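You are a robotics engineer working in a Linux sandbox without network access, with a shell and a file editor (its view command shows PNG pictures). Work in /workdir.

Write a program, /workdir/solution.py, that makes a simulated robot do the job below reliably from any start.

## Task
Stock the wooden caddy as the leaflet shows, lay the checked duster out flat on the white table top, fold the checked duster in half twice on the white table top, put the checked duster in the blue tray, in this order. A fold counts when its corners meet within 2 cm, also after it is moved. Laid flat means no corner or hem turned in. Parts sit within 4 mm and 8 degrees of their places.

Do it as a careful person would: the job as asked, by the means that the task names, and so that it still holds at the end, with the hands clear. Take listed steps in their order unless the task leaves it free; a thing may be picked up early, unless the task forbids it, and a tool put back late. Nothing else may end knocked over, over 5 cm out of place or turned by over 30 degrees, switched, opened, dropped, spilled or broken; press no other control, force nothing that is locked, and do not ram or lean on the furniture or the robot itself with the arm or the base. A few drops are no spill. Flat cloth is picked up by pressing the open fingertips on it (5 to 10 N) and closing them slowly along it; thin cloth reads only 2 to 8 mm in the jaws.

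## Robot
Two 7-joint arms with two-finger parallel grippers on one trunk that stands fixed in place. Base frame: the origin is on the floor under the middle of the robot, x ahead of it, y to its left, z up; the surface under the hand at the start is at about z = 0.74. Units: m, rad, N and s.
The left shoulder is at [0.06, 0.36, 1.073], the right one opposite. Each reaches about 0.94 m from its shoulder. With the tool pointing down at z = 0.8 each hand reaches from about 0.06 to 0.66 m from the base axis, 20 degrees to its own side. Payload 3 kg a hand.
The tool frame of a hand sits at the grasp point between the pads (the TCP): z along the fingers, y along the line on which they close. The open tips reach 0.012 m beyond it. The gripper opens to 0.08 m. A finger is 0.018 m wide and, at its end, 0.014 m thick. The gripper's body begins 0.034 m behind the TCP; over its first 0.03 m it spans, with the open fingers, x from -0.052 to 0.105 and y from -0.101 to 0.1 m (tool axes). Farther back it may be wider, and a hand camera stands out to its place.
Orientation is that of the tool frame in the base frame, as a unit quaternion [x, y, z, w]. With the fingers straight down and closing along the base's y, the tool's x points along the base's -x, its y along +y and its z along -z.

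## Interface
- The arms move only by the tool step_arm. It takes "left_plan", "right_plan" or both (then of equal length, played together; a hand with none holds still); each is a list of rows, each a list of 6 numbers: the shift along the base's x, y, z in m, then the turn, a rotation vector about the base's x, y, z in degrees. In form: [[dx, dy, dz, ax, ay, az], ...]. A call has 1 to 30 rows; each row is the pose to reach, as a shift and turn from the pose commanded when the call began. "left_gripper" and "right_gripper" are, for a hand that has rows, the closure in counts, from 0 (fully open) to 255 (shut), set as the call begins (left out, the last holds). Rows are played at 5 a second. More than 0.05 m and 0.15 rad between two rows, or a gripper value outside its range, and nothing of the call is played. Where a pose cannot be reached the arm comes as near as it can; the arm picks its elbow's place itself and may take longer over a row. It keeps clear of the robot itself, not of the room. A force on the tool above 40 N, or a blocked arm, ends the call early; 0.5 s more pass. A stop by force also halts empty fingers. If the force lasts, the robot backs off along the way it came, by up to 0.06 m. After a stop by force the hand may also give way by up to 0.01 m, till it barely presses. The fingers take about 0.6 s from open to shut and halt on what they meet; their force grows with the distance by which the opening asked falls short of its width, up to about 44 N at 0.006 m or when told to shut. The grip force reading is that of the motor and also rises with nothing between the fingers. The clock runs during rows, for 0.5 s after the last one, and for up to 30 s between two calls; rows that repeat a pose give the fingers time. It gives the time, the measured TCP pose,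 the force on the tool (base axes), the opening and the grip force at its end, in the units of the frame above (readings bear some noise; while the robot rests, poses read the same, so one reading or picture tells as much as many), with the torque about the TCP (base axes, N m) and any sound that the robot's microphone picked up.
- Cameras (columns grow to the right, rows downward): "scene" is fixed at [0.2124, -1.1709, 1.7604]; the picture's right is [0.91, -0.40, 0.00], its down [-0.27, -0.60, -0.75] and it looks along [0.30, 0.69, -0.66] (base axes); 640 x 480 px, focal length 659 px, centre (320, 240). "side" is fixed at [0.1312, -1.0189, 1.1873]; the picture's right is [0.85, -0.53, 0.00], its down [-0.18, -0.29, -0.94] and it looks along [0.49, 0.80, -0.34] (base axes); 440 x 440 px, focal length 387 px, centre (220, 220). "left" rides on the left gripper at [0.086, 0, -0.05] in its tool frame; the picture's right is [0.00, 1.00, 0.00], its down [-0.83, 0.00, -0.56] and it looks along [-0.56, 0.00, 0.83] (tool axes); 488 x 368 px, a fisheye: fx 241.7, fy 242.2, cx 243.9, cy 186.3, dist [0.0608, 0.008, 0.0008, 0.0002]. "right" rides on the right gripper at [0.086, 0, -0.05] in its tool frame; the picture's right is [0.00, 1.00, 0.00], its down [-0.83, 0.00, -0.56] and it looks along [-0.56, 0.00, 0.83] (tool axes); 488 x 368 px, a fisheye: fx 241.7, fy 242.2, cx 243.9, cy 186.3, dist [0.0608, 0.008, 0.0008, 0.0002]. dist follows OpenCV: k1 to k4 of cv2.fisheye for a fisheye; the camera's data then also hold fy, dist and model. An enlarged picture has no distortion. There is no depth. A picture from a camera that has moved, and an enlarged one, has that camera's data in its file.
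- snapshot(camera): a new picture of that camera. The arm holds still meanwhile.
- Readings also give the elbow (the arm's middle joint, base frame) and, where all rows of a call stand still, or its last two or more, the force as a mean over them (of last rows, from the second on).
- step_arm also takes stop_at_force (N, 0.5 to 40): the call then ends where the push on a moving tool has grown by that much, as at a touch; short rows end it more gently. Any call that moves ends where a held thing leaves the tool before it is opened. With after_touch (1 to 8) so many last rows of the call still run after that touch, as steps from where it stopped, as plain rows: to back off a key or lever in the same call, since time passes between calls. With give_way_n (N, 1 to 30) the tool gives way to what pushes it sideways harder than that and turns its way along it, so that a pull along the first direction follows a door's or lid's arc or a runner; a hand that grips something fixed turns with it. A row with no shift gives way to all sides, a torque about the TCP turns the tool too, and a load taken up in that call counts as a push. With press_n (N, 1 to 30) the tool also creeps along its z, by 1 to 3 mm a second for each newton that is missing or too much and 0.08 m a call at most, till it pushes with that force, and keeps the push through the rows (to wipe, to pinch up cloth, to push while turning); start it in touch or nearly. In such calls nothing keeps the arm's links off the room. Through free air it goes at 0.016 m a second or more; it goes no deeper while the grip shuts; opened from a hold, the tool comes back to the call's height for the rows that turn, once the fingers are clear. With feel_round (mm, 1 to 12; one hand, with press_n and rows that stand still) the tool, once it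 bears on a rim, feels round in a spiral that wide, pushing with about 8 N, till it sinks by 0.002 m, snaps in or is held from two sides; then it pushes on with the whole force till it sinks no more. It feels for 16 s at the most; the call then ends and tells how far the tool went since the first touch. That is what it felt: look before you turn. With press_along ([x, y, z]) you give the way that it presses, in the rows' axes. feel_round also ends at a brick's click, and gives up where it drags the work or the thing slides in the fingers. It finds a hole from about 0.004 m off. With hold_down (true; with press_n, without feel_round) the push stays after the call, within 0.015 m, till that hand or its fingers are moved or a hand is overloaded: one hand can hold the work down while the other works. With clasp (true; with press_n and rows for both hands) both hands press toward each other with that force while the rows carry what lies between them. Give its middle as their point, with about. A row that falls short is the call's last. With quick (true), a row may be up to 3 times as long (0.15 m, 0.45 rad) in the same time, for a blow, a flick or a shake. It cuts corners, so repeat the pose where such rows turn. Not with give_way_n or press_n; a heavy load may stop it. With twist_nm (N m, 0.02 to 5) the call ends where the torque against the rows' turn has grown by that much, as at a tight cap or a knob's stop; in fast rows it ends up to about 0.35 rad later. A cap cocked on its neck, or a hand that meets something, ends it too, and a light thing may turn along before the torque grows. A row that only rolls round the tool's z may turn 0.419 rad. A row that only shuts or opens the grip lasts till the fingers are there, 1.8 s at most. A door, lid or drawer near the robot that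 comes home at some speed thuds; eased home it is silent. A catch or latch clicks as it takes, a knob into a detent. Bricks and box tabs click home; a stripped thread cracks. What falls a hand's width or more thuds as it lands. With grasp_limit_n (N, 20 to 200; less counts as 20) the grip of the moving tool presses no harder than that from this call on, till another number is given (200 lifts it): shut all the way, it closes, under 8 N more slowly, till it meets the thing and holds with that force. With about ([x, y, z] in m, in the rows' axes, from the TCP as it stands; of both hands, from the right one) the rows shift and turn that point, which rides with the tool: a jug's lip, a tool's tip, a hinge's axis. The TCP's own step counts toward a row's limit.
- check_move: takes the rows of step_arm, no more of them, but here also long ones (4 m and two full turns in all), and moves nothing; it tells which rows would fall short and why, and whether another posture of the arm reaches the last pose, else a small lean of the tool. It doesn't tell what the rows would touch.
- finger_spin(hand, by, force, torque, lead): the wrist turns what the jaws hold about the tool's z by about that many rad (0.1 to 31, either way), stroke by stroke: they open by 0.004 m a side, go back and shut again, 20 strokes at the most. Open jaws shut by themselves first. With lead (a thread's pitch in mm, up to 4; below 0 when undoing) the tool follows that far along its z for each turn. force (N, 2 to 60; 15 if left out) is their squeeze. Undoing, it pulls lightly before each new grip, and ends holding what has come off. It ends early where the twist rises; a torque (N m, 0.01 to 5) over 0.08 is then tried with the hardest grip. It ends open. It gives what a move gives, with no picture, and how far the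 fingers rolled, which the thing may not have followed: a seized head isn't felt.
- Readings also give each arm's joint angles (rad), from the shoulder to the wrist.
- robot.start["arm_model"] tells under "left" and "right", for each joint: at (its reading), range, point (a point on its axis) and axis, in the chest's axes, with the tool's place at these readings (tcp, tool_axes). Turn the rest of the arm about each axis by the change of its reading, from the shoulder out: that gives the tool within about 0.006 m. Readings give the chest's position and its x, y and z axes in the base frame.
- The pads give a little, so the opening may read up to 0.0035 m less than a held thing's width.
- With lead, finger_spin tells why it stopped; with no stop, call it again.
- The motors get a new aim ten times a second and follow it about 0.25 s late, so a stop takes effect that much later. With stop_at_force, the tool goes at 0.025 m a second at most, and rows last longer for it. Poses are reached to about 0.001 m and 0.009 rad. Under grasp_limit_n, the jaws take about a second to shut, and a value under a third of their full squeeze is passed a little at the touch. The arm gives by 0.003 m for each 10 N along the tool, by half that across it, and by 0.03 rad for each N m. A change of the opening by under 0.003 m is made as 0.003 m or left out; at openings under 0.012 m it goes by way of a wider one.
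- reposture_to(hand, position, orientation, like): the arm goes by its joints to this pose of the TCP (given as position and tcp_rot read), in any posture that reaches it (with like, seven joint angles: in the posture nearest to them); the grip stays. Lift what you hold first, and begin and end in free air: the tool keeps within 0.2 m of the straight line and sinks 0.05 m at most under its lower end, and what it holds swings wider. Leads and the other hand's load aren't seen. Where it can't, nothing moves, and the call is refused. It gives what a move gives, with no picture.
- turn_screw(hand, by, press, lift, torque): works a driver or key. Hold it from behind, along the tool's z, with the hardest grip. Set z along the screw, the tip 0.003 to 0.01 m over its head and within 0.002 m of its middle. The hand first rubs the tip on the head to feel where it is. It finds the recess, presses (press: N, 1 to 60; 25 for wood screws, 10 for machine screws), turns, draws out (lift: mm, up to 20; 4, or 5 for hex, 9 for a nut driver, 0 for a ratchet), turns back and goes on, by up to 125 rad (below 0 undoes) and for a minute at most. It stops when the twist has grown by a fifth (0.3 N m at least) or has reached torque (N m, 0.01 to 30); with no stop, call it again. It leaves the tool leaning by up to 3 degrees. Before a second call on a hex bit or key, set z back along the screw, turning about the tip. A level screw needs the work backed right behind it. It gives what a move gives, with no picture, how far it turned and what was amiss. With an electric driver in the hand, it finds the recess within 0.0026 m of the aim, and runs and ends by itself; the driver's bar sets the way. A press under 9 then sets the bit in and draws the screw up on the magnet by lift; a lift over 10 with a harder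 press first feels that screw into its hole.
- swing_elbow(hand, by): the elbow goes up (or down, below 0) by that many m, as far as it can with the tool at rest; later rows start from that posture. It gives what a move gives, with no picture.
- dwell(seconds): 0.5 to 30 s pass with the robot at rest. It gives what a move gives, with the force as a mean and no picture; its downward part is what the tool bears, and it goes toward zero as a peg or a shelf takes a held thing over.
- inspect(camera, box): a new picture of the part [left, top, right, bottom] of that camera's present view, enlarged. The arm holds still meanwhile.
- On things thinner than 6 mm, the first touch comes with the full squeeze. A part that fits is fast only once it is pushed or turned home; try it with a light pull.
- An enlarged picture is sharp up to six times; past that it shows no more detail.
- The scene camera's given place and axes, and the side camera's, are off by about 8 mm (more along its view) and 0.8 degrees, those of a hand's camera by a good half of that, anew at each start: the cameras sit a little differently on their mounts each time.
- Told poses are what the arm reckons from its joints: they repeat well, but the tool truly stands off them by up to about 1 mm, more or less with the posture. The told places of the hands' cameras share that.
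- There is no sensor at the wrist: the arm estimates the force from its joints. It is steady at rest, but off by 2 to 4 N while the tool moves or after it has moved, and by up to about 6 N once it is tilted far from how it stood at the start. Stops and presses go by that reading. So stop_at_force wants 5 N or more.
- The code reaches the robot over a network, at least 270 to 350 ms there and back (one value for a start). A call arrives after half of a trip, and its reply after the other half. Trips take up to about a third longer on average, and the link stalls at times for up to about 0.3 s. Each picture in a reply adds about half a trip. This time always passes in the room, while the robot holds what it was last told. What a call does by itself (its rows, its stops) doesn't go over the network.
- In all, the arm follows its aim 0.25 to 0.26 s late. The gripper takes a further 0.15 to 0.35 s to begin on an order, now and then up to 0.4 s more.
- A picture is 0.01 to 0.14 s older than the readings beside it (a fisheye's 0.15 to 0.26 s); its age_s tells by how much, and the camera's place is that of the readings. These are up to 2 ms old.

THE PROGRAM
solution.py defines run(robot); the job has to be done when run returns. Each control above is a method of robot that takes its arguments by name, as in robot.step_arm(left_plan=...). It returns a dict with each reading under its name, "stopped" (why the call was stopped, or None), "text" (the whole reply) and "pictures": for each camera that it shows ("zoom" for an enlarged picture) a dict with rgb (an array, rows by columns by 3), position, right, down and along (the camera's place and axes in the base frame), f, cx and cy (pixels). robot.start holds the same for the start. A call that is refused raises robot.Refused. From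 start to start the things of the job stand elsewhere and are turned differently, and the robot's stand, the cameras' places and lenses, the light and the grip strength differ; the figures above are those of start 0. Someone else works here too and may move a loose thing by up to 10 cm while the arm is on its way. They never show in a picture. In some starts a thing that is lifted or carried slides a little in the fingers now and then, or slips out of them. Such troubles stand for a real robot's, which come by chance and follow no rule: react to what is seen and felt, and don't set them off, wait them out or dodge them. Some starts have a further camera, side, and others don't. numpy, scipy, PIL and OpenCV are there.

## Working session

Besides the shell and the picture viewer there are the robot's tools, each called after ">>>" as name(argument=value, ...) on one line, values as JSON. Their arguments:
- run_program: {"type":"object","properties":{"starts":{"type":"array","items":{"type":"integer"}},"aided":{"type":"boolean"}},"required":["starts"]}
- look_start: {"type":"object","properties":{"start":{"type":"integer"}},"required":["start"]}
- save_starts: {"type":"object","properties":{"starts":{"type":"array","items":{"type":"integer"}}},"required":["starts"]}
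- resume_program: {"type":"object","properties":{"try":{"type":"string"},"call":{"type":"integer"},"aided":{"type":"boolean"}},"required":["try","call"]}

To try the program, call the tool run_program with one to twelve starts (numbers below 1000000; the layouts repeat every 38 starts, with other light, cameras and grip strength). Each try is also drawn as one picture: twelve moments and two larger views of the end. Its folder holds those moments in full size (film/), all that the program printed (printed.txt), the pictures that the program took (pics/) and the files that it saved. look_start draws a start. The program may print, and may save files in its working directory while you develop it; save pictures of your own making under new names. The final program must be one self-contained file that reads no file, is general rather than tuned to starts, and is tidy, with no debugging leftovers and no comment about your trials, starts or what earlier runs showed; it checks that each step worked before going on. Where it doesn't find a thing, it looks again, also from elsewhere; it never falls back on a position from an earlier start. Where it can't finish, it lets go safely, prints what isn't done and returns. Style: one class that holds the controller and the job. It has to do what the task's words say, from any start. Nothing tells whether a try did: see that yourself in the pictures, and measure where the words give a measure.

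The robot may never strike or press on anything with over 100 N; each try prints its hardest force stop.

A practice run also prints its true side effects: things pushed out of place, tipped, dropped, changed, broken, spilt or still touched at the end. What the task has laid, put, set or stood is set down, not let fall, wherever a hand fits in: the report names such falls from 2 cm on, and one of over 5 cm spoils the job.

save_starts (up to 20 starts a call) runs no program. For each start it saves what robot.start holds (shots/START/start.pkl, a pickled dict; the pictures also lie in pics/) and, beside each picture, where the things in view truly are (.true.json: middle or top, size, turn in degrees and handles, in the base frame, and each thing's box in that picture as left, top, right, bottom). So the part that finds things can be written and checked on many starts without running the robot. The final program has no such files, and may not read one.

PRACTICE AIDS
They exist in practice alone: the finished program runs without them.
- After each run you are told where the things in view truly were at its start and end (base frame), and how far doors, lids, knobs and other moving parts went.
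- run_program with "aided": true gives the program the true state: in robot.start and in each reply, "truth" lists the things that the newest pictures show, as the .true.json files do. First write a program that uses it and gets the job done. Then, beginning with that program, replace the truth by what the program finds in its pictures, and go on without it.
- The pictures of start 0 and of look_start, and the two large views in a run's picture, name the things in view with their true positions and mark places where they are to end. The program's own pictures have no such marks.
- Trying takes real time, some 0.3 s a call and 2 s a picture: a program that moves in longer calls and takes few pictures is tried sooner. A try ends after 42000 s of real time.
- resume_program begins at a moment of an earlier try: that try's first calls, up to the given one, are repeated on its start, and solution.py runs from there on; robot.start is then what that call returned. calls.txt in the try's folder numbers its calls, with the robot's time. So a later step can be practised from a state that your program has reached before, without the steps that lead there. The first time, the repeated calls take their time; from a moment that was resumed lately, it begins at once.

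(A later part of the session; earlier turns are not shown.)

```bash
cd /workdir && head -c 29000 src/j_fold.py
```

```text
    # ------------------------------------------------------------ folding

    @staticmethod
    def ridge_grip(left, right):
        """The hold and the grip of two hands that pinch up one ridge at two spots."""
        ahead = unit(leftward(right - left))
        return (np.array([*(left + right) / 2, bearing(ahead), PINCH_Z + 0.007]),
                {hand: np.array([0.0, SIDE[hand] * length(left - right) / 2, np.pi / 2]) for hand in HANDS})

    def see_edge(self, outline):
        """Correct the table's place by where the last view of the duster shows its near edge."""
        widths = to_local(self.table, self.duster)[1] + np.arange(-0.3, 0.3, 0.005)
        points = at_height(grid([-TABLE_HALF[0]], widths), 0.0)
        points = points[length(to_base(self.table, points[:, :2])[:, None] - outline).min(1) > 0.015]
        pose, share = fit_edges(self.duster_view, np.stack([points, points + [0, 0.001, 0]], 1),
                                upright(at_height(self.table, TABLE_Z), self.table[2]), [0.01, 0, 0, 0, 0, 0.01], (9, 5, 3))
        print("  edge", to_local(self.table, pose[:2, 3])[0], bearing(pose[:2, 0]) - self.table[2], share)  # dev
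        if share > 0.5:
            self.table = np.array([*pose[:2, 3], bearing(pose[:2, 0])])

    def see_sheet(self, half, facing=0.0, slack=0.015):
        """The duster's corners, anticlockwise from the far left one as one faces a yaw.

        It must be a neat sheet of these half sides, give or take slack.
        """
        for aside in (0.0, 0.4, -0.4):
            outline = self.see_duster(aside)
            self.see_edge(outline)
            corners = corners_of(outline, half)
            excess = length(corners - np.roll(corners, -1, 0)) - np.tile(2 * half, 2)
            print("  excess", excess * 1000)  # dev
            if np.abs(excess - 0.003).max() < slack:
                return np.roll(corners, 2 * ((corners[0] - corners[1]) @ heading(facing) < 0), 0)
        raise RuntimeError("its corners are not where they belong")

    def plan_shove(self, start, goal, half):
        """Plan to press on a sheet and slide it from one place to another, on a bow that keeps it off other things.

        One hand turns the folded duster; a larger sheet takes both.
        """
        turn, (along, across) = wrap(goal[2] - start[2]), np.maximum(half - 0.05, 0.085)
        shares = np.linspace(0, 1, 2 + int(abs(turn) / 0.2))[:, None]
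        bows = grid([0.0, -0.06, -0.12], [0.0, -0.06, 0.06, -0.12, 0.12, -0.2], [0.0])[:, None]
        ways = (start + shares * [*(goal - start)[:2], turn]
                + to_base([0, 0, self.table[2]], bows + [half[1], 0, 0]) * np.sqrt(shares - shares ** 2))
        room = self.free_room(to_base(ways[:, 1:, None], along_sides(rectangle(half))), 1).min((1, 2))
        pairs = [[(back * along, side * across, np.pi / 2) for side in (1, -1)] for back in (-1, -0.6, -0.3, 0) if abs(turn) < 0.4]
        pairs += [[(share * along, 0, 0), (-other * along, 0, 0)] for share, other in grid([1, 0.6], [1, 0.6])]
        grips = [dict(zip(HANDS, np.array(pair[::way]))) for pair in pairs for way in (1, -1)]
        if half.max() < DUSTER_HALF[1]:
            grips = [{hand: np.array([0, 0, yaw])} for yaw in (0.0, 0.7, -0.7) for hand in HANDS]
        options = []
        for (rank, grip), (places, cost) in itertools.product(enumerate(grips), zip(ways, length(bows[:, 0]) - 8 * room.clip(None, 0.03))):
            tracks = tracks_of(grip, np.c_[places, np.full(len(places), PINCH_Z + 0.009)])
            stretch = max(length(track[:, :2] - self.arms[hand]["points"][0, :2]).max() for hand, track in tracks.items())
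            if len(grip) == 1 or (tracks["left"] - tracks["right"])[:, 1].mean() > 0:
                options.append((0.1 * rank + cost + 4 * max(stretch - 0.79, 0), tracks))
        plans = (self.plan_pinches(tracks, FULL_OPEN, pressed=range(len(shares)))
                 for _, tracks in sorted(options, key=lambda option: option[0]))
        return next(filter(None, plans), None)

    def hook_places(self, corners):
        """The places on the table's edge at which the two hands take the near side of a sheet."""
        return self.on_table([-TABLE_HALF[0]], to_local(self.table, corners[1:3])[:, 1] + [-HOOK_INSET, HOOK_INSET], [0.0])

    def plan_hook(self, corners, tracks, draw=0.0, rise=0.0):
        """Plan to hook up the near side of a sheet, higher by rise if it is thick, draw it out and follow tracks."""
        choices = {hand: [] for hand in HANDS}
        for hand, place in zip(HANDS, self.hook_places(corners)):
            for yaw, lean in grid([-np.pi / 2, np.pi / 2], np.arange(-3, 4) * 0.2):
                slant = HOOK_TILT * heading(place[2]) + lean * heading(place[2] + yaw)
                hook = [tool_pose(at_height(to_base(place, [depth, 0.0]), TABLE_Z + rise + up), place[2] + yaw, slant)
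                        for depth, up in (*HOOK_TRACK, HOOK_TRACK[-1] - [draw, 0])]
                carry = [self.reaching(hand, row[[0, 1, 3]], row[2] + yaw, lean) for row in tracks[hand]]
                choices[hand].append((2 * abs(lean) + 4 * lean ** 2, hook + carry))
        return self.plan(choices, FULL_OPEN, 0.0, swings=(0.0, -0.5, 0.5, -1.0, 1.0, -1.4, 1.4))

    def plan_fold(self, corners, stagger=(0.0, 0.0)):
        """Plan to hook up a sheet's near hem at the table's edge, carry it over and lay it on the far one, off by stagger.

        If the far hem is hard to reach, the hands first draw the sheet a way off the table.
        """
        along, aside = (to_local(self.table, corners[::3]) - to_local(self.table, corners[1:3])).mean(0)
        excess = length(corners[::3] - [self.arms[hand]["points"][0, :2] for hand in HANDS]).max() - FOLD_REACH
        for draw in dict.fromkeys(np.clip([excess, max(excess, 0.0) + 0.04, max(excess, 0.0) + 0.08, 1.0, 0.0], 0.0, 0.35 * along)):
            tracks = {}
            for hand, place, far in zip(HANDS, self.hook_places(corners), corners[::3]):
                way = np.array([to_local(place, far)[0] - HOOK_DEPTH, aside]) + stagger
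                tracks[hand] = np.array([[*to_base(place, share * way + [more - draw, 0.0]), place[2], PINCH_Z + up] for share, more, up in (
                    (0, 0.04, 0.035), (0.5, 0.0, 0.5 * way[0] + 0.003), (1, -0.03, 0.04), (1, 0.0, 0.01), (1, 0.035, 0.011), (1, 0.035, HOVER))])
            plan = self.plan_hook(corners, tracks, draw)
            if plan:
                self.draw = draw  # dev
                return plan
        return None

    def fold_spot(self, half):
        """A place for a sheet of these half sides, its near hem just over the table's edge, at which the hands can fold it."""
        middle, spots = max(to_local(self.table, self.work_spot(clear=0.36))[1], -0.15), {}
        for place in self.on_table([half[0] - OVERHANG - TABLE_HALF[0]], middle + SIDESTEPS, [0.0]):
            corners = to_base(place, rectangle(half))
            plan = self.free_room(along_sides(corners), 1).min() > 0.02 and self.plan_fold(corners)
            if plan:
                spots[self.cost_of(plan)] = place
                if min(spots) < 1.6:
                    break
        if not spots:
            raise RuntimeError("there is no place at which the hands can fold it")
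        return spots[min(spots)]

    def line_up(self, half, goal, turn=0.0):
        """Slide the duster, a sheet of these half sides, till its near hem lies just over the table's edge. Gives its corners.

        turn tells about how far it has to be turned for that.
        """
        facing = goal[2] - turn
        for attempt in range(7):
            corners = self.see_sheet(half, facing)
            misses = to_local(goal, corners[1:3])[:, 0] + half[0]
            print("  overhangs", (OVERHANG - misses) * 1000)  # dev
            if np.abs(misses).max() < 0.002 + 0.0003 * attempt and length(corners.mean(0) - goal[:2]) < 0.015:
                return corners
            facing = bearing(leftward(corners[2] - corners[1]))
            start = to_base([*corners[1:3].mean(0), facing], [half[0], 0.0, facing])
            facing += self.slide(self.cheapest([self.plan_shove(start, goal, half)]), FULL_OPEN)
            self.duster = goal[:2]
        raise RuntimeError("it would not lie along the table's edge")

    def drift(self, corners, drawn):
        """The pose by which a sheet's far end has strayed, as the hands see it, from where a level shift would take it."""
        place = np.array([*corners[::3].mean(0), self.table[2]])
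        spots = at_height(grid(np.arange(-0.09, 0.035, 0.006), np.arange(-0.19, 0.19, 0.006)), TABLE_Z + 0.004)
        before = np.clip(redness(sample(self.duster_view, to_base(place, spots))), 0, 0.6)
        layers = [(view, np.where(self.on_fittings(view), np.float32("nan"), np.clip(redness(view["image"]), 0, 0.6)))
                  for view in map(self.look, HANDS)]

        def likeness(places, _):
            now = [sample(view, to_base(places[:, None], spots), layer) for view, layer in layers]
            return np.nansum((np.array(now) - 0.2) * (before - np.nanmean(before)), 0)

        place[:2] += drawn
        offsets = np.linspace(-0.04, 0.04, 11)
        found, marks = best_place(likeness, place + grid(offsets, offsets, np.linspace(-0.15, 0.15, 7)), 0.008, 0.0005, 0.16)
        print("  drift", to_local(place, found) * 1000, round(found[2] - place[2], 3), marks.mean() / np.nanvar(before))  # dev
        return upright(at_height(found, 0.0), found[2]) @ np.linalg.inv(upright(at_height(place, 0.0), place[2]))

    def take_hem(self, half, goal, planner, thickness):
        """Line a sheet up at a goal, lift its near hem with the outer fingers and shut the jaws on at least that thickness.

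        planner gives the plan for the sheet's corners. Returns both.
        """
        for farther in (0.0, 0.002, 0.004):
            corners = self.line_up(half, to_base(goal, [-farther, 0.0, goal[2]]), 0.7)
            plan = self.cheapest([planner(corners)])
            self.take_up(plan)
            self.note_fold("start", plan)  # dev
            self.follow(plan, 0, 2, 0.015, opening=FULL_OPEN)
            self.follow(plan, 2, 5, 0.004)
            for k, opening in enumerate(np.linspace(FULL_OPEN, 0.0, 5)[1:], 5):
                self.follow(plan, k, k + 1, 0.003, opening=opening, grasp_limit_n=200)
            self.nudge(dict.fromkeys(plan, (*0.008 * heading(goal[2]), 0.012)), 0.005, settle=1)
            self.note_fold("shut", plan)  # dev
            if min(map(self.opening, HANDS)) > thickness:
                return corners, plan
            print("Trouble hook missed")  # dev
            self.follow(plan, 8, 9, 0.005)
            self.set_jaws(plan, 0.03)
            self.nudge(dict.fromkeys(plan, -0.035 * heading(self.table[2])), exact=False)
            self.withdraw(plan)
        raise RuntimeError("its hem could not be taken")

    def leave_hem(self, plan):
        """Open the jaws and draw the lower fingers out from under a hem, as the end of a plan has it."""
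        self.note_fold("over", plan)  # dev
        self.set_jaws(plan, 0.03)
        self.follow(plan, -2, -1, 0.01, exact=False)
        self.withdraw(plan)

    def fold(self, half, thickness, stagger):
        """Fold the duster, a sheet of these half sides and at least this thickness, across its length."""
        goal = self.fold_spot(half)
        corners, plan = self.take_hem(half, goal, lambda seen: self.plan_fold(seen, stagger), thickness)
        self.folded = True
        self.follow(plan, 9, 10, 0.01)
        self.note_fold("drawn", plan)  # dev
        self.follow(plan, 10, 12, 0.012)
        drift = self.drift(corners, (plan["left"]["path"][9] - plan["left"]["path"][8])[:2, 3])
        for way in plan.values():
            way["path"] = list(drift @ way["path"])
        self.note_fold("apex", plan)  # dev
        self.follow(plan, 11, -2, 0.012, exact=False)
        self.duster = np.mean([self.aim[hand][:2, 3] for hand in HANDS], 0) - 0.4 * half[0] * heading(goal[2])
        self.leave_hem(plan)

    def check_folds(self, slack):
        """The corners of the twice folded duster, whose outline and stripes must show that its layers lie square."""
        corners = self.see_sheet(QUARTER_HALF, slack=0.0085 + slack)
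        ends = 0.4 * (corners + np.roll(corners, 1, 0)) + 0.2 * corners.mean(0)
        print("  weave", [abs(stripes_along(self.duster_view, *ends[k::2])) for k in range(2)])  # dev
        if min(abs(stripes_along(self.duster_view, *ends[k::2])) for k in range(2)) < 0.8 - 40 * slack:
            raise RuntimeError("its layers lie askew")
        return corners

    # ------------------------------------------------------------ the tray

    def plan_drag(self, goal):
        """Plan to take the tray by one of its walls and draw it to a place."""
        start, self.tray = self.tray, None
        rows = np.array([[*place, TABLE_Z + TRAY_HEIGHT - 0.008]
                         for place in (start, (*goal[:2], start[2] + wrap(2 * (goal[2] - start[2])) / 2))])
        plans = [self.plan_pinches(tracks_of({hand: np.array([*heading(way) * (TRAY_HALF - 0.002), way + np.pi / 2])},
                                             rows), 0.04, pressed=())
                 for hand in HANDS for way in np.arange(0, 4, 1 + within(start, TRAY_HALF, self.duster)) * np.pi / 2]
        self.tray = start
        return self.cheapest(plans)

    def see_tray(self):
        """Find the tray anew, from close by or, failing that, over the whole table."""
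        view = self.look_at(self.tray, 0.36, slant=0.15)
        if not (view is not None and self.find_tray([view]) or self.find_tray(self.survey())):
            raise RuntimeError("the tray was not found")

    def drag_tray(self, goal):
        """Draw the tray over the table to a place, and see that it stands there."""
        for _ in range(4):
            if length(self.tray[:2] - goal[:2]) < 0.015 and abs(wrap(2 * (self.tray[2] - goal[2]))) < 0.2:
                return
            plan = self.plan_drag(goal)
            if self.take_hold(plan, 0.04):
                self.follow(plan, 2, 3, 0.02)
                self.tray = goal
            self.let_go(plan, 0.04)
            self.see_tray()
        raise RuntimeError("the tray would not go to its place")

    def plan_stow(self, corners, tray):
        """Plan to hook up the folded duster by its hems, carry it hanging and trail it out in a tray."""
        places, yaw = self.hook_places(corners), self.table[2]
        start, end = places.mean(0), [*tray[:2], yaw + wrap(2 * (tray[2] - yaw)) / 2]
        rows = [[*to_base(place, [ahead, 0.0, place[2]]), PINCH_Z + up] for place, ahead, up in (
            (start, 0.03, 0.04), (start, 0.09, 0.12), (start, 0.11, 0.19), (end, 0.11, 0.19), (end, 0.11, 0.155),
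            (end, 0.005, 0.048), (end, -0.045, 0.015), (end, -0.08, 0.016), (end, -0.08, HOVER))]
        grip = {hand: np.r_[to_local(start, place), 0.0] for hand, place in zip(HANDS, places)}
        now, self.tray = self.tray, tray
        plan = self.plan_hook(corners, tracks_of(grip, np.array(rows)), rise=0.003)
        self.tray = now
        return plan

    def stow_spots(self):
        """Places side by side for the folded duster and the tray, at which the hands can put the one in the other."""
        middle = to_local(self.table, self.work_spot(0.12, 0.28))[1]
        for along in middle + SIDESTEPS:
            place = self.on_table([QUARTER_HALF[0] - OVERHANG - 0.003 - TABLE_HALF[0]], [along], [0.0])[0]
            corners = to_base(place, rectangle(QUARTER_HALF))
            for tray in self.on_table([TRAY_HALF[0] + 0.01 - TABLE_HALF[0]], [along - 0.25], [0.0, -0.15]):
                if min(side_gap(thing, along_sides(corners)).min() for thing in self.caddy_obstacles(None)) > 0.02 and self.plan_stow(corners, tray):
                    return place, tray
        raise RuntimeError("the hands cannot reach into the tray")

    def stow(self):
        """Turn the folded duster's hems to the table's edge, draw the tray up beside it and put it in."""
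        goal, tray = self.stow_spots()
        self.line_up(QUARTER_HALF, goal, np.pi)
        self.drag_tray(tray)
        print("READY")  # dev
        _, plan = self.take_hem(QUARTER_HALF, goal, lambda seen: self.plan_stow(seen, self.tray), FOURFOLD)
        self.follow(plan, 10, 13, 0.012)
        self.note_fold("hang", plan)  # dev
        self.follow(plan, 13, 14, 0.02, settle=5)
        self.check_hold(plan)
        self.follow(plan, 14, -2, 0.012)
        self.duster = self.tray[:2]
        self.leave_hem(plan)
```

```bash
cd /workdir && sed -n 268,593p src/b_geometry.py
```

```text
    way = np.linalg.svd(points - points.mean(0), full_matrices=False)[2][0]
    return points.mean(0), way * np.sign(way @ (points[-1] - points[0]))


def crossing(first, second):
    """Where two level lines, each a point and a way, meet."""
    return first[0] + first[1] * np.linalg.lstsq(np.c_[first[1], -second[1]], second[0] - first[0], rcond=None)[0][0]


def tips_of(outline):
    """The tips of an outline, as rows of x, y, the yaw that each points to and its angle.

    A tip with square sides is taken to be where they meet, for a cream check there is not in the outline.
    """
    ahead, behind = (unit(np.roll(outline, -reach, 0) - outline) for reach in (25, -25))
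    angles, tips = (bearing(behind) - bearing(ahead)) % (2 * np.pi), []
    for k in np.flatnonzero((angles == ndimage.minimum_filter1d(angles, 51, mode="wrap")) & (angles < 2.35)):
        sides = [line_through(outline[(k + way * np.arange(9, 42)) % len(outline)]) for way in (1, -1)]
        corner, cosine = crossing(*sides), sides[0][1] @ sides[1][1]
        if abs(cosine) < 0.4 and length(corner - outline[k]) < 0.02:
            tips.append([*corner, bearing(-sides[0][1] - sides[1][1]), np.arccos(cosine)])
        else:
            tips.append([*outline[k], bearing(-ahead[k] - behind[k]), angles[k]])
    return np.reshape(tips, (-1, 4))


def hem_marks(view, outline):
    """Along an outline: about 1 on a red hem, -1 on a cream one, and unsteady on a fold.

    The first stripe runs along every hem at the same distance from it.
    """
    ways = ndimage.uniform_filter1d(np.roll(outline, -9, 0) - np.roll(outline, 9, 0), 9, axis=0, mode="wrap")
    places = np.c_[ndimage.uniform_filter1d(outline, 17, axis=0, mode="wrap"), bearing(ways)]
    patch = CHECK * grid(np.arange(-3.5, 4) / 8, np.arange(1, 13) / 12)
    points = at_height(to_base(places[:, None], patch), TABLE_Z + 0.004)
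    tones = np.nan_to_num(sample(view, points, redness(view["image"])))
    return (tones * np.cos(2 * np.pi * (patch[:, 1] - HEM_STRIPE) / CHECK)).mean(1) / (0.45 * tones.std() + 1e-6)


def stripes_along(view, start, end):
    """The duster's stripes about a line, as a complex number.

    Its size, up to about 1, tells how well they run along the line, and its angle where a red one lies to the left.
    """
    offsets = CHECK * np.arange(-7.5, 8) / 8
    points = np.linspace(start, end, 40) + offsets[:, None, None] * unit(leftward(end - start))
    tones = np.nan_to_num(redness(sample(view, at_height(points, TABLE_Z + 0.004))))
    return (tones.mean(1) * np.exp(2j * np.pi * offsets / CHECK)).mean() / (0.45 * tones.std() + 1e-6)


def hems_of(outline, marks):
    """The stretches of hem in an outline: their points, and at which of their two ends they meet another squarely."""
    kinds = np.round(ndimage.median_filter(marks, 21, mode="wrap")).clip(-1, 1)
    square, cut = np.zeros(len(outline), bool), 0
    for tip in tips_of(outline):
        cut = length(outline - tip[:2]).argmin()
        sides = (cut + np.outer([1, -1], np.arange(30))) % len(outline)
        kinds[sides[:, :15]], kinds[cut] = kinds[sides[:, 15:16]], 0
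        square[sides[:, 1]] = abs(tip[3] - np.pi / 2) < 0.45 and np.abs(marks[sides[:, 14:]].mean(1)).min() > 0.55
    runs = [list(run) for kind, run in itertools.groupby(np.roll(np.arange(len(outline)), -cut), kinds.item) if kind]
    return [(outline[run], square[[run[0], run[-1]]]) for run in runs]


def share_open(outline):
    """The share of the whole duster that an outline takes in."""
    return cv2.contourArea(np.float32(outline)) / np.prod(2 * DUSTER_HALF)


def holds_of(view, outline, marks, table):
    """Ways to take cloth with two hands, so that it hangs more open: by a hem, the more of it the better, or by tips."""
    holds, share = [], share_open(outline)
    opened = share > 0.7 and within(table, TABLE_HALF + 0.002, outline).mean() > 0.9
    corners = corners_of(outline, DUSTER_HALF) if opened and share > 0.85 else rectangle(DUSTER_HALF)
    if opened and share > 0.96 * min(share_open(corners), 1):
        tucks = (length(outline - corners[:, None]).min(1) - 0.007).clip(0, 0.015)
        spots = corners + INSET * sum(unit(np.roll(corners, way, 0) - corners) for way in (1, -1))
        holds += [Hold(3 * share - 0.2 * (k % 2) + 70 * tucks[[k, k - 3]].sum(), spots[[k, k - 3]], 0.265 + 0.1 * (k % 2), True)
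                  for k in range(4)]
    for points, square in hems_of(outline, marks):
        run = length(np.diff(points[::5], axis=0)).sum() + 0.014
        overhangs = ~within(table, TABLE_HALF - 0.008, points[[0, -1]])
        whole, square = np.abs(run - 2 * DUSTER_HALF).min() < 0.018 or overhangs.sum() == 1, square | (overhangs > overhangs[::-1])
        merit, square = 0.3 + 2.5 * run + 0.6 * square.sum() + 0.5 * whole, square & (whole or not square.all())
        spare = length(points[0] - points[-1]) - NARROWEST - INSET * square.sum()
        insets = np.where(square, INSET, min(spare / max(2 - square.sum(), 1), 0.055))
        if spare > 0 and insets.min() > 0.006 and not overhangs.all():
            ends = [way[int(inset / 0.002) - 2:][:16] for way, inset in zip((points, points[::-1]), insets)]
            spots = [end[0] + side * INSET * unit(leftward(end[-1] - end[0])) for end, side in zip(ends, (1, -1))]
            hang = np.interp(run, [0.3, 0.33, 0.34, 0.4], [0.365, 0.365, 0.29, 0.265])
            holds.append(Hold(merit, np.array(spots), hang, opened and run > 0.295))
    for pair in itertools.combinations(tips_of(outline), 2):
        spots = np.array([to_base(tip[:3], [-0.04, 0.0]) for tip in pair])
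        aside = (outline - pair[0][:2]) @ unit(leftward(pair[1] - pair[0]))
        span, overlap = length(spots[0] - spots[1]), min(aside.max(), -aside.min())
        if span > NARROWEST + overlap:
            weave = max(abs(stripes_along(view, *np.linspace(pair[0][:2], end, 7)[[1, -2]]))
                        for end in pair[1][:2] + np.outer([-0.05, 0.0, 0.05], leftward(pair[1] - pair[0])))
            merit = 1.25 + span - 0.2 * (pair[0][3] + pair[1][3]) - 2.5 * overlap + 0.7 * weave
            holds.append(Hold(merit, spots, np.interp(span, [0.27, 0.3, 0.42], [0.36, 0.28, 0.25]), False))
    return holds


def sheet_fit(outline, half):
    """The place at which a rectangle of these half sides covers an outline and runs along most of it."""
    def rate(places, step):
        beyond = (np.abs(to_local(places[:, None], outline[::4])) - half).max(-1) / (step + 0.004)
        return np.exp(-beyond ** 2) - (beyond > 1)

    offsets = np.linspace(-0.05, 0.05, 11)
    places = grid(offsets, offsets, np.arange(0, np.pi, 0.05)) + [*(outline.min(0) + outline.max(0)) / 2, 0]
    return best_place(rate, places, 0.01, 0.001, length(half))[0]


def corners_of(outline, half):
    """The corners, anticlockwise, at which the four sides of a sheet meet; its first side spans half[0] twice."""
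    outline = hull_line(outline)
    local = to_local(sheet_fit(outline, half), outline)
    local = (local - local.min(0)) / np.ptp(local, axis=0) - 0.5
    sides = [line_through(outline[(local @ way > 0) & (np.abs(local @ leftward(way)) < 0.8 * (local @ way))])
             for way in heading(np.arange(4) * np.pi / 2)]
    return np.array([crossing(sides[k], sides[k - 3]) for k in range(4)])


def lies_flat(outline, marks, slack):
    """Whether an outline is four whole, straight hems with their corners, give or take slack."""
    corners = corners_of(outline, DUSTER_HALF)
    excess = length(corners - np.roll(corners, -1, 0)) - np.tile(2 * DUSTER_HALF, 2)
    ways = outline - along_sides(corners, 14)[:, None]
    misses, marks = length(ways).min(1), marks[length(ways).argmin(1)].reshape(-1, 4)[1:-1]
    print("  lies", np.round(np.r_[excess, misses[:4].max(), misses[4:-4].max()] * 1000), marks.mean(0).round(2))  # dev
    return (np.abs(excess - 0.002).max() < 0.012 + slack and misses.max() < 0.012 + slack / 4
            and (marks.mean(0)[:2] * marks.mean(0)[2:]).max() < -0.4)


def tracks_of(grip, rows):
    """Each hand's rows of x, y, yaw and z, as a grip (each hand's place in it) goes along rows."""
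    return {hand: np.c_[to_base(rows[:, :3], place[:2]), rows[:, 2] + place[2], rows[:, 3]]
            for hand, place in grip.items()}


def ring_mean(image, inner, outer):
    """At each pixel, the mean of an image between two radii (in pixels)."""
    distance = length(level_grid((0, 0), outer + 1, 1, 0))
    ring = np.clip(np.minimum(outer - distance, distance - inner) + 0.5, 0, 1)
    return cv2.filter2D(image, -1, ring / ring.sum())


def circle(centre, radius, count=40):
    """Points on a level circle."""
    return np.asarray(centre) + at_height(radius * heading(np.linspace(0, 2 * np.pi, count, endpoint=False)), 0.0)


def rim(centre, radius, count=40):
    """Short strokes (pairs of points) along a level circle."""
    points = circle(centre, radius, count)
    return np.stack([points, points + 0.01 * at_height(leftward(points - centre), 0.0)], 1)


def pose_of(part):
    """The pose of a part (or of many), with z along its axis and y level."""
    axis = unit(part.axis)
    across = at_height(leftward(heading(bearing(axis))), 0.0)
    pose = np.tile(np.eye(4), (*axis.shape[:-1], 1, 1))
    pose[..., :3, :] = np.stack([np.cross(across, axis), across, axis, part.spot], -1)
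    return pose


def middle_of(part):
    """The middle of a part."""
    return part.spot + unit(part.axis) * part.shape.height / 2


def flipped(part):
    """A part turned end over end."""
    return part._replace(spot=2 * middle_of(part) - part.spot, axis=-unit(part.axis))


def stands(part):
    """Whether a part stands upright on the table."""
    return bool(part.axis[2] > 0.99 and part.spot[2] < TABLE_Z + 0.002)


def span_of(shape, held):
    """How wide a part with this pose in the tool frame is between the jaws."""
    return shape.height * abs(held[1, 2]) + 2 * shape.radius * length(held[1, :2])


def grips_of(part):
    """Tool poses, in a part's own frame, that hold it by its side, each with its cost."""
    shape, grips = part.shape, []
    if stands(part):
        for lean in (0.0, 0.25, -0.25, 0.38, 0.5, -0.5, 0.62, -0.62, 0.75):
            grips.append((2 * abs(lean), tool_pose([0, 0, shape.grip], 0.0, (lean, 0.0))))
        for lean in np.outer([0.32, 0.44, 0.56, 0.69, 0.8, 0.87], [1, -1]).ravel():
            grips.append((2 + 2 * abs(lean), tool_pose([-0.006 * lean, 0, shape.grip + 0.002], 0.0, (lean, 0.0))))
        return grips
    for lean in np.outer([0.0, 0.3, 0.6, 0.7, 0.8, 1.57, 2.35, 2.45, 2.55], [1, -1]).ravel()[1:]:
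        along = shape.height / 2 + 0.6 * np.cos(lean) * (shape.grip - shape.height / 2)
        grips.append((abs(abs(lean) - np.arccos(np.clip(part.axis[2], -1, 1))), tool_pose([0, 0, along], 0.0, (lean, 0.0))))
    return grips


def makeshift_grips(shape):
    """Grips, as grips_of gives them, that will do to move a lying part: slanted, askew or by its ends."""
    above = tool_pose([-0.006, 0, shape.height / 2], 0.0, (np.pi / 2, 0.0))
    return [(3 + 3 * abs(np.sin(2 * skew)) + abs(lean),
             above @ rigid(Rotation.from_euler("ZY", [skew, lean]).as_matrix(), (0, 0, 0)))
            for skew, lean in grid(np.radians(np.arange(0, 360, 22.5)), [0.0, 0.3, 0.55, -0.45])]


def hull_of(part, margin=0.003):
    """Points that span a part (or each of many)."""
    points = np.vstack([circle([0, 0, up + np.sign(up - 0.01) * margin], radius + margin, 24)
                        for radius, up in part.shape.rims])
    pose = pose_of(part)
    return points @ np.swapaxes(pose[..., :3, :3], -1, -2) + pose[..., None, :3, 3]


def block_of(part):
    """A part as an obstacle."""
    rise, level, (_, radius, _, height, *_) = abs(part.axis[2]), length(part.axis[:2]), part.shape
    return block([*middle_of(part)[:2], bearing(part.axis)], (level * height / 2, (1 - rise) * radius),
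                 middle_of(part)[2] + rise * height / 2 + level * radius, rise * radius)


def hull_of_block(obstacle, margin=0.003):
    """Points that span what stands of an obstacle above the table."""
    rounded = circle([0, 0, 0], obstacle[5] + margin, 12)[:, :2]
    outline = to_base(obstacle[:3], np.concatenate(along_sides(rectangle(obstacle[3:5]), 6)[:, None] + rounded))
    return np.vstack([at_height(outline, TABLE_Z), at_height(outline, obstacle[6] + margin)])


def covered(view, hulls):
    """The pixels of a view that convex bodies, each given by points, take up."""
    mask = np.zeros(view["image"].shape[:2], np.uint8)
    for points in hulls:
        pixels = np.clip(np.round(project(view, points)), -5000, 5000).astype(np.int32)
        cv2.fillConvexPoly(mask, cv2.convexHull(pixels), 1)
    return mask > 0


def outline_match(views, silhouettes, parts):
    """Up to 1 for each of many parts: how well its outlines fill the silhouettes of views."""
    total, hulls = np.zeros(len(parts.spot)), hull_of(parts, 0.0)
    for view, layer in zip(views, silhouettes):
        for k, outline in enumerate(np.int32(4 * project(view, hulls) - 6)):
            mask = cv2.fillConvexPoly(np.zeros(layer.shape, np.uint8), cv2.convexHull(outline), 1, shift=4)
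            total[k] += layer[mask > 0].sum()
    return total / max(sum(layer[layer > 0].sum() for layer in silhouettes), 1)


def edge_ways(image):
    """At each pixel, a vector at twice the angle of the edges about it, and as long (up to 1) as they are clear."""
    down, right = np.gradient(cv2.GaussianBlur(np.log(image.mean(-1) + 20), (0, 0), 2))
    down, right = (slope - cv2.GaussianBlur(slope, (0, 0), 6) for slope in (down, right))
    sums = cv2.GaussianBlur(np.dstack([down ** 2 - right ** 2, -2 * down * right, down ** 2 + right ** 2]), (0, 0), 2)
    return np.nan_to_num(sums[..., :2] / (sums[..., 2:] + 2e-5))


def ridge_match(views, ways, spools):
    """Up to 1 for each of many spools: how well its ridges, rims and bore run along the edges of views."""
    strokes = np.vstack([rim([0, 0, up], SPOOL.radius - 0.002, 20) for up in np.linspace(0.003, 0.041, 7)])
    normals = at_height(unit(strokes[:, 0, :2]), 0.0)
    for up, radius in itertools.product((0.0, SPOOL.height), (SPOOL.radius, SPOOL.bore)):
        strokes = np.vstack([strokes, rim([0, 0, up], radius, 20)])
        normals = np.vstack([normals, np.tile([0.0, 0.0, np.sign(up - 0.01)], (20, 1))])
    pose, total, weight = pose_of(spools), 0.0, 0.0
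    strokes = np.einsum("nij,mkj->nmki", pose[:, :3, :3], strokes) + pose[:, None, None, :3, 3]
    normals = np.einsum("nij,mj->nmi", pose[:, :3, :3], normals)
    for view, layer in zip(views, ways):
        facing = np.clip(3 * (unit(view["frame"][:3, 3] - strokes[:, :, 0]) * normals).sum(-1), 0, 1)
        doubled = heading(2 * bearing(np.diff(project(view, strokes), axis=2)[:, :, 0]))
        total += (facing * np.nansum(sample(view, strokes[:, :, 0], layer) * doubled, -1)).sum(1)
        weight += facing.sum(1)
    return total / weight


def best_place(rate, places, step, finest, size):
    """Search from places, about step apart, for the one that rate(places, step) likes best.

    rate gives a row of marks for each place. Gives the place and its marks.
    """
    while True:
        marks = rate(places, step)
        order = np.argsort(-marks.sum(1))
        if step < finest:
            return places[order[0]], marks[order[0]]
        step /= 1.6
        nearby = grid(*[np.linspace(-step, step, 4)] * 3) / [1, 1, size]
        places = (places[order[:16], None] + nearby).reshape(-1, 3)


def fit_edges(view, strokes, pose, freedom, reaches=(6, 4, 2.5, 2)):
    """Move a body till its edges, given as strokes in its own frame, lie on those of a view.

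    freedom tells how far it may shift along and turn about its own axes; reaches are in pixels.
    Gives its pose and the share of the strokes in sight that lie on an edge.
    """
    image, free = view["image"] - 0.55 * view["image"].mean(-1, keepdims=True), np.flatnonzero(freedom)

    def posed(amounts):
        change = np.zeros(6)
        change[free] = amounts * np.asarray(freedom)[free]
        return pose @ rigid(Rotation.from_rotvec(change[3:]).as_matrix(), change[:3])

    def misses(amounts, points, edges, normals):
        return np.r_[((project(view, transform(posed(amounts), points)) - edges) * normals).sum(1), 0.3 * amounts]

    amounts = np.zeros(len(free))
    for reach in reaches:
        pixels, ticks = project(view, transform(posed(amounts), strokes)), np.arange(-reach, reach + 0.1, 0.25)
        normals = unit(leftward(pixels[:, 1] - pixels[:, 0]))
        ahead, behind = (cv2.remap(image, np.float32(pixels[:, :1] + (ticks + way)[:, None] * normals[:, None]),
                                   None, cv2.INTER_LINEAR, borderValue=(np.nan,) * 4) for way in (1.0, -1.0))
        steps = length(ahead - behind)
        seen, steps = np.isfinite(steps).all(1), np.nan_to_num(steps)
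        peaks = ticks[steps.argmax(1)]
        weights = np.maximum(steps - 0.7 * steps.max(1, keepdims=True), 0) * (np.abs(ticks - peaks[:, None]) < 1.6)
        edges = pixels[:, 0] + (weights @ ticks / (weights.sum(1) + 1e-9))[:, None] * normals
        clear = seen & (steps.max(1) > 3.5) & (np.abs(peaks) < reach)
        best = least_squares(misses, amounts, args=(strokes[clear, 0], edges[clear], normals[clear]),
                             loss="cauchy", f_scale=reach / 8, max_nfev=20)
        amounts = best.x
    return posed(amounts), (np.abs(best.fun[:clear.sum()]) < 0.7).sum() / max(seen.sum(), 0.3 * len(strokes))
```

```bash
cd /workdir && sed -n 1,122p src/c_control.py; cat src/g_look.py src/i_flat.py
```

```text
class Job:
    """The controller of the two arms, and the job that it does.

    A step that cannot go on raises RuntimeError; its caller tries again or gives up.
    """

    def __init__(self, robot):
        self.robot = robot
        self.readings = dict(robot.start)
        self.arms = {hand: self.arm_model(hand) for hand in HANDS}
        self.aim = {hand: self.pose(hand) for hand in HANDS}
        self.mount = {hand: np.eye(4) for hand in HANDS}
        self.rest, self.gains = {}, {}
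        self.saved = {}  # dev
        self.table = self.tray = self.leaflet = self.caddy = self.duster = self.duster_view = None
        self.loose, self.seated, self.heap, self.blocked = [], [], [], []
        self.folded, self.knocks, self.steps_done = False, 0, 0
        self.dice = np.random.default_rng(0)
        self.spans, self.caddy_shift = dict.fromkeys(HANDS, FULL_OPEN - JAW_PLAY), np.zeros(2)
        self.load = {hand: np.empty((0, 4)) for hand in HANDS}

    # ------------------------------------------------------------ readings and moves

    def pose(self, hand):
        """The measured pose of a hand."""
        return rigid(Rotation.from_quat(self.readings[hand + "_tcp_rot"]).as_matrix(),
                     self.readings[hand + "_position"])

    def joints(self, hand):
        """The measured joint angles of an arm."""
        return np.array(self.readings[hand + "_joint angles"], float)

    def opening(self, hand):
        """The measured gap between a hand's pads."""
        return float(self.readings[hand + "_gripper_width"])

    def order(self, control, **arguments):
        """Call one of the robot's controls and keep its readings."""
        try:
            reply = getattr(self.robot, control)(**arguments)
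        except self.robot.Refused as refusal:
            raise RuntimeError(f"{control} was refused: {refusal}") from refusal
        self.readings.update(reply)
        return reply

    def move(self, paths, step=0.04, settle=0, opening=None, exact=True, **options):
        """Take hands along straight lines through their waypoints, in step.

        Returns whether a touch ended the move. Without options that ask for
        touch, a stop raises RuntimeError, and so does a missed goal of an exact move.
        """
        rows = subdivide({hand: np.array([[self.aim[hand], *path, *path[-1:] * settle]])
                          for hand, path in paths.items()}, step, 0.14)
        for first in range(1, next(iter(rows.values())).shape[1], 30):
            arguments = dict(options)
            for hand in paths:
                poses, start = rows[hand][0, first:first + 30], self.aim[hand]
                arguments[hand + "_plan"] = np.hstack([poses[:, :3, 3] - start[:3, 3],
                                                       np.degrees(turn_between(start, poses))]).tolist()
                if opening is not None:
                    arguments[hand + "_gripper"] = int(round(255 * (1 - opening / FULL_OPEN)))
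            reply = self.order("step_arm", **arguments)
            short = "out of reach" in reply["text"]
            for hand in paths:
                strayed = reply["stopped"] or short or "press_n" in options
                self.aim[hand] = self.pose(hand) if strayed else rows[hand][0, first:first + 30][-1]
            if (short and exact) or (reply["stopped"] and not {"stop_at_force", "press_n"} & set(options)):
                raise RuntimeError(reply["stopped"] or "a pose was out of reach")
            if reply["stopped"]:
                return True
        return False

    def set_jaws(self, hands, opening, **options):
        """Open or shut the jaws of hands that stay where they are. Returns whether a touch cut that short."""
        return self.move({hand: [self.aim[hand]] for hand in hands}, opening=opening, **options)

    def route(self, hand, postures, goal):
        """The room on, and the stations of, an arm's best way to the joint angles goal from the arms' postures."""
        start, other = postures[hand], postures[OTHER[hand]]
        if np.abs(goal - start).max() < 0.02:
            return 1.0, []
        ends = np.array([start, goal])
        routes = [[]]
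        for rise in (0.07, 0.16):
            raised = np.array([shifted(pose, rise) for pose in self.flange(hand, ends)])
            above = self.solve(hand, ends, raised, 8)[0]
            routes += [[above[0]], [above[1]], [above[0], above[1]]]
        if hand in self.rest:
            routes += [[self.rest[hand]], [above[0], self.rest[hand], above[1]]]
        rooms = [self.route_room(hand, [start, *route, goal], other) for route in routes]
        chosen = next(route for route, room in zip(routes, rooms) if room >= min(0.025, max(rooms) - 0.002))
        return max(rooms) - min(0.002, self.route_room(hand, [start, start], other) - 0.002), [*chosen, goal]

    def stations(self, orders):
        """The way through free air by the first roomy one of orders, all lists of (hand, joint angles), or None."""
        best, most = None, 0.0
        for order in orders:
            postures, stations, least = {hand: self.joints(hand) for hand in HANDS}, [], 1.0
            for hand, goal in order:
                room, route = self.route(hand, postures, goal)
                postures[hand], least = goal, min(least, room)
                stations += [(hand, posture) for posture in route]
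            if least >= most:
                best, most = stations, least + 0.003
            if most > 0.02:
                break
        return best

    def travel(self, *orders):
        """Take the arms through free air by one of orders. Where there is no way, they draw back and try other elbows."""
        def swung(hand, goal):
            return self.solve(hand, goal[None] + swing * ELBOW_SWING, self.flange(hand, goal[None]), 8)[0][0]

        for swing in (0.0, 0.0, -0.7, 0.7):
            stations = self.stations([(hand, swung(hand, goal)) for hand, goal in order] for order in orders)
            if stations is not None:
                try:
                    for hand, posture in stations:
                        self.reposture(hand, posture)
                    return
                except RuntimeError as trouble:
                    if not isinstance(trouble.__cause__, self.robot.Refused):

    # ------------------------------------------------------------ seeing the duster

    def on_fittings(self, view):
        """The pixels of a view that the stocked caddy and the leaflet take up."""
        return covered(view, [hull_of_block(block(self.caddy, BOARD_HALF, POST_Z))]) | self.on_leaflet(view)

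    def duster_outline(self, views):
        """The duster's outline (anticlockwise, a point every 2 mm) in views, and whether the last shows it whole."""
        raster = level_grid(self.table, 0.8, 0.002, TABLE_Z + 0.002)
        layers = []
        for view in views:
            layer = sample(view, raster, np.where(self.on_fittings(view), np.float32("nan"), redness(view["image"])))
            layer[unit(view["frame"][:3, 3] - raster)[..., 2] < 0.55] = np.nan
            layers.append(layer - np.nanpercentile(layer[within(self.table, TABLE_HALF, raster) & (layer > -0.1)], 35))
        red = np.fmin.reduce(layers)
        checks = cv2.morphologyEx(np.uint8(red > 0.09), cv2.MORPH_OPEN, disc(1))
        border = largest_patch(checks, 12)
        if len(border[0]) < 130:
            return None, False
        return evenly(raster[border][:, :2], 0.002), not ndimage.maximum_filter(np.isnan(layers[-1]), 11)[border].any()

    @staticmethod
    def sharpen(view, outline):
        """An outline drawn anew from an enlarged view, in which even the cream checks are warmer than the table."""
        raster = level_grid(outline.mean(0), 0.36, 0.0015, TABLE_Z + 0.002)
        red, green, blue = np.moveaxis(np.log(sample(view, raster, cv2.GaussianBlur(view["image"], (0, 0), 1.2)) + 8), -1, 0)
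        inside = cv2.fillPoly(np.zeros(red.shape, np.uint8), [np.int32((outline - raster[0, 0, :2]) / 0.0015)], 1)
        near, tones = cv2.dilate(inside, disc(13)) > 0, np.nan_to_num(np.dstack([red - blue, -green]))
        tones -= np.median(tones[~near & (red > 4.4)], 0)
        bare = np.float32(~near & (np.abs(tones) < [0.08, 0.4]).all(-1))[..., None].repeat(2, -1)
        tones -= cv2.GaussianBlur(tones * bare, (0, 0), 12) / (cv2.GaussianBlur(bare, (0, 0), 12) + 1e-3)
        warmth, shade = np.moveaxis(tones, -1, 0)
        warm = warmth > np.maximum(0.3 * cv2.dilate(warmth, disc(3)), np.maximum(0.35 * shade, 0.035))
        cloth = cv2.morphologyEx(np.uint8(np.where(np.isnan(red), inside, near & warm)), cv2.MORPH_OPEN, disc(1))
        cloth = np.uint8(ndimage.binary_propagation(cloth & inside, mask=cloth))
        return evenly(raster[largest_patch(cloth, 8)][:, :2], 0.002)

    def see_duster(self, aside=0.0):
        """The duster's outline, seen from above where it last lay or, failing that, sought over the whole table.

        aside turns the camera, for a second opinion.
        """
        views, outline = [], None
        for turn, beyond in ((0.0, 0.04), (0.0, 0.07), (-0.8, 0.04), (0.8, 0.0), (-1.4, 0.07)):
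            yaw = self.table[2] + turn + aside
            view = self.look_at(self.duster + beyond * heading(yaw), 0.47, slant=0.15 + 2 * beyond, yaw=yaw)
            views += [] if view is None else [view]
            outline, whole = self.duster_outline(views) if views else (None, False)
            if outline is None:
                outline, whole = self.duster_outline(self.survey(0.05 * turn))[0], False
            if outline is not None:
                self.duster = (outline.min(0) + outline.max(0)) / 2
            if whole:
                views = [self.enlarge(view, at_height(self.duster, TABLE_Z), length(outline - self.duster).max() + 0.02)]
                outline = self.sharpen(views[0], outline)
                break
        if outline is None:
            raise RuntimeError("the duster was not found")
        self.note_duster(views, outline)  # dev
        self.duster_view = views[-1]
        return outline

    # ------------------------------------------------------------ laying the duster flat

    def trail(self, tips, span):
        """Lift the duster by one tip (or, at need, its middle), so that it untwists, and trail it out on the table."""
        places = [(to_base(tip[:3], [-0.04, 0.0, tip[2]]), 0.7 * rank) for rank, tip in enumerate(tips[:3])]
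        grips = [(np.array([*place, PINCH_Z + 0.01]), {hand: np.zeros(3)}, {"on": cost})
                 for place, cost in (*places, ([*self.duster, np.pi / 2], 8.0)) for hand in HANDS]
        _, plan, end = self.plan_lay(grips, LONGEST_HANG, 0.14, span, (LONGEST_HANG, 0.05, 0.02))
        print("  act tr")  # dev
        self.pinch(plan, span)
        self.follow(plan, 2, 6, 0.03, settle=6)
        self.follow(plan, 6, -1, 0.025)
        self.duster = to_base(end, [-0.2, 0.0])
        self.let_go(plan, TIP_SPAN)

    def plan_spread(self, hold, span):
        """Plan to lay the duster out from a hold. A whole hem is let go beyond the edge, where it cannot turn in."""
        grips = []
        for way, back in itertools.product((1, -1), (False, True)):
            place, grip = self.ridge_grip(*hold.spots[::way])
            if back:
                place[2], grip = wrap(place[2] + np.pi), {hand: -pinch for hand, pinch in grip.items()}
            grips.append((place, grip, {"out": 0.0, "in": 5.0, "on": 7.0} if hold.opened else {"in": 0.0, "on": 2.0}))
        width = max(length(hold.spots[0] - hold.spots[1]) + 2 * INSET, 2 * DUSTER_HALF[1])
        return self.plan_lay(grips, hold.hang, width, span, (0.08, 0.04, 0.012))

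    def pull_taut(self, plan, station, end):
        """Draw the hands apart till the cloth between them is taut, and widen the rest of their plan to match."""
        across = unit(self.aim["left"][:2, 3] - self.aim["right"][:2, 3])
        shifts = {}
        for hand in HANDS:
            arm = self.aim[hand][:2, 3] - self.arms[hand]["points"][0, :2]
            shifts[hand] = 0.06 * SIDE[hand] * across
            shifts[hand] *= length(arm + shifts[hand]) < max(0.72, length(arm) + 0.005)
        if self.nudge(shifts, 0.005, stop_at_force=5):
            self.nudge({hand: -0.006 * SIDE[hand] * across for hand in HANDS})
        self.check_hold(HANDS)
        print("  taut %.3f" % length(self.aim["left"][:2, 3] - self.aim["right"][:2, 3]))  # dev
        balls, choices = self.gripper_balls(TIP_SPAN), []
        for aside in np.arange(-0.08, 0.09, 0.02):
            paths = {hand: [shifted(pose, 0.0, (self.aim[hand] - way["path"][station])[:2, 3] + aside * leftward(heading(end[2])))
                            for pose in way["path"]] for hand, way in plan.items()}
            centres = np.array([transform(pose, balls[:, :3]) for path in paths.values() for pose in path[station:]])
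            choices.append((min((gap(self.obstacles(), centres) - balls[:, 3]).min(), 0.01) - 0.01 * abs(aside), paths))
        for hand, path in max(choices, key=lambda choice: choice[0])[1].items():
            plan[hand]["path"] = path

    def spread(self, hold, plan, end, span):
        """Lift the duster with both hands as planned, pull it taut between them and draw it out on the table."""
        print("  act %s%.1f" % ("W" if hold.opened else "H", hold.merit), end)  # dev
        self.pinch(plan, span)
        self.follow(plan, 2, 6, 0.03, settle=2)
        self.pull_taut(plan, 5, end)
        self.note_hang()  # dev
        self.follow(plan, 6, -3, 0.025)
        self.follow(plan, -3, -1, 0.01)
        self.duster = to_base(end, [-hold.hang / 2, 0.0])
        self.let_go(plan, TIP_SPAN)

    def plan_slide(self, outline):
        """If the duster hangs open over the table's edge, a plan to press on its far corners and slide it in."""
        depths, widths = (to_local(self.table, outline) + [TABLE_HALF[0], 0.0]).T
        across = widths[depths > 0.6 * depths.max()]
        if depths.min() > 0.006 or depths.max() < 0.13 or np.ptp(across) < 0.29:
            return None
        for back in (0.06, 0.04, 0.1, 0.14):
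            tracks, full = {}, 2 * DUSTER_HALF[int(np.ptp(across) > 0.36)]
            for hand, side in SIDE.items():
                along = (across.min() + across.max()) / 2 + side * max(np.ptp(across) / 2 - 0.05, 0.115)
                depth = depths[np.abs(widths - along) < 0.01].max()
                shift = np.clip(full + EDGE_GAP - depth, 0.02, 0.13)
                rows = np.array([[0.0, 0.0, 0.0], [shift, 0.003 * side, 0.0]]) + [depth - back - TABLE_HALF[0], along, self.table[2]]
                tracks[hand] = np.c_[to_base(self.table, rows), [PINCH_Z + 0.008] * 2]
            inset = min(length(outline - track[0, :2]).min() for track in tracks.values())
            plan = inset > 0.025 and self.plan_pinches(tracks, SLIDE_SPAN, pressed=(0, 1))
            if plan and self.free_room(outline + shift * heading(self.table[2]), 1).min() > 0.005:
                return plan
        return None

    def open_up(self, outline, marks, held, stuck, misses, chance):
        """Lift the duster and lay it down more open. What hung free the last time is better than the spots held.

        If that left it stuck, it is best taken crosswise now. After misses the jaws open wider, a little aside.
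        chance tells how much of the choice is left to the dice.
        """
        def doubt(spots):
            alike = (unit(spots[0] - spots[-1]) @ unit(held[0] - held[-1])) ** 2 if held and stuck else 0.0
            return sum(length(spots - spot).min() < 0.07 for spot in held) ** 2 + 6 * alike + chance * self.dice.random()

        best, most, span = None, 0.3, RETRY_SPANS[misses % len(RETRY_SPANS)]
        aside = self.dice.uniform(-0.006, 0.006, (2, 2)) * min(misses, 2)
        holds = [hold._replace(merit=hold.merit - 0.16 * (doubt(hold.spots) - chance / 2), spots=hold.spots + aside)
                 for hold in holds_of(self.duster_view, outline, marks, self.table) if not self.folded]
        print("  holds", *["%.2f%s" % (hold.merit, "W" * int(hold.opened)) for hold in holds])  # dev
        for hold in sorted(holds, key=lambda hold: -hold.merit):
            if hold.merit > most + 0.1:
                with suppress(RuntimeError):
                    cost, *how = self.plan_spread(hold, span)
                    if hold.merit - 0.08 * cost > most:
                        best, most = (hold, *how), hold.merit - 0.08 * cost
        if best is not None:
            self.spread(*best, span)
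        else:
            tips = sorted(tips_of(outline), key=lambda tip: tip[3] + doubt(tip[None, :2]) - 10 * length(tip[:2] - self.duster))
            self.trail(tips, FULL_OPEN if self.folded else span)
        self.folded = False

    def lay_flat(self):
        """Open the duster up till it lies flat."""
        held, misses, slides, share = [], 0, 0, 0.0
        for attempt in range(40):
            outline = self.see_duster()
            marks, inward = hem_marks(self.duster_view, outline), slides < 3 and self.plan_slide(outline)
            slides = slides + 1 if inward else 0
            stuck, share = 0.7 < share_open(outline) < share + 0.03, share_open(outline)
            if not inward and lies_flat(outline, marks, 0.0005 * max(attempt - 8, 0)):
                print("  flat True")  # dev
                return
            try:
                if inward:
                    print("  act sl")  # dev
                    self.slide(inward, SLIDE_SPAN)
                else:
                    self.open_up(outline, marks, held, stuck, misses, 2 * misses + min(0.04 * attempt ** 2, 8))
                held, misses = [pose[:2, 3] for pose in self.aim.values() if pose[2, 3] < CARRY_Z + HOVER and not inward], 0
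            except RuntimeError as trouble:
                print(f"Trouble in laying the duster out: {trouble}")
                self.put_down()
                misses += 1
        raise RuntimeError("it would not lie flat")
```

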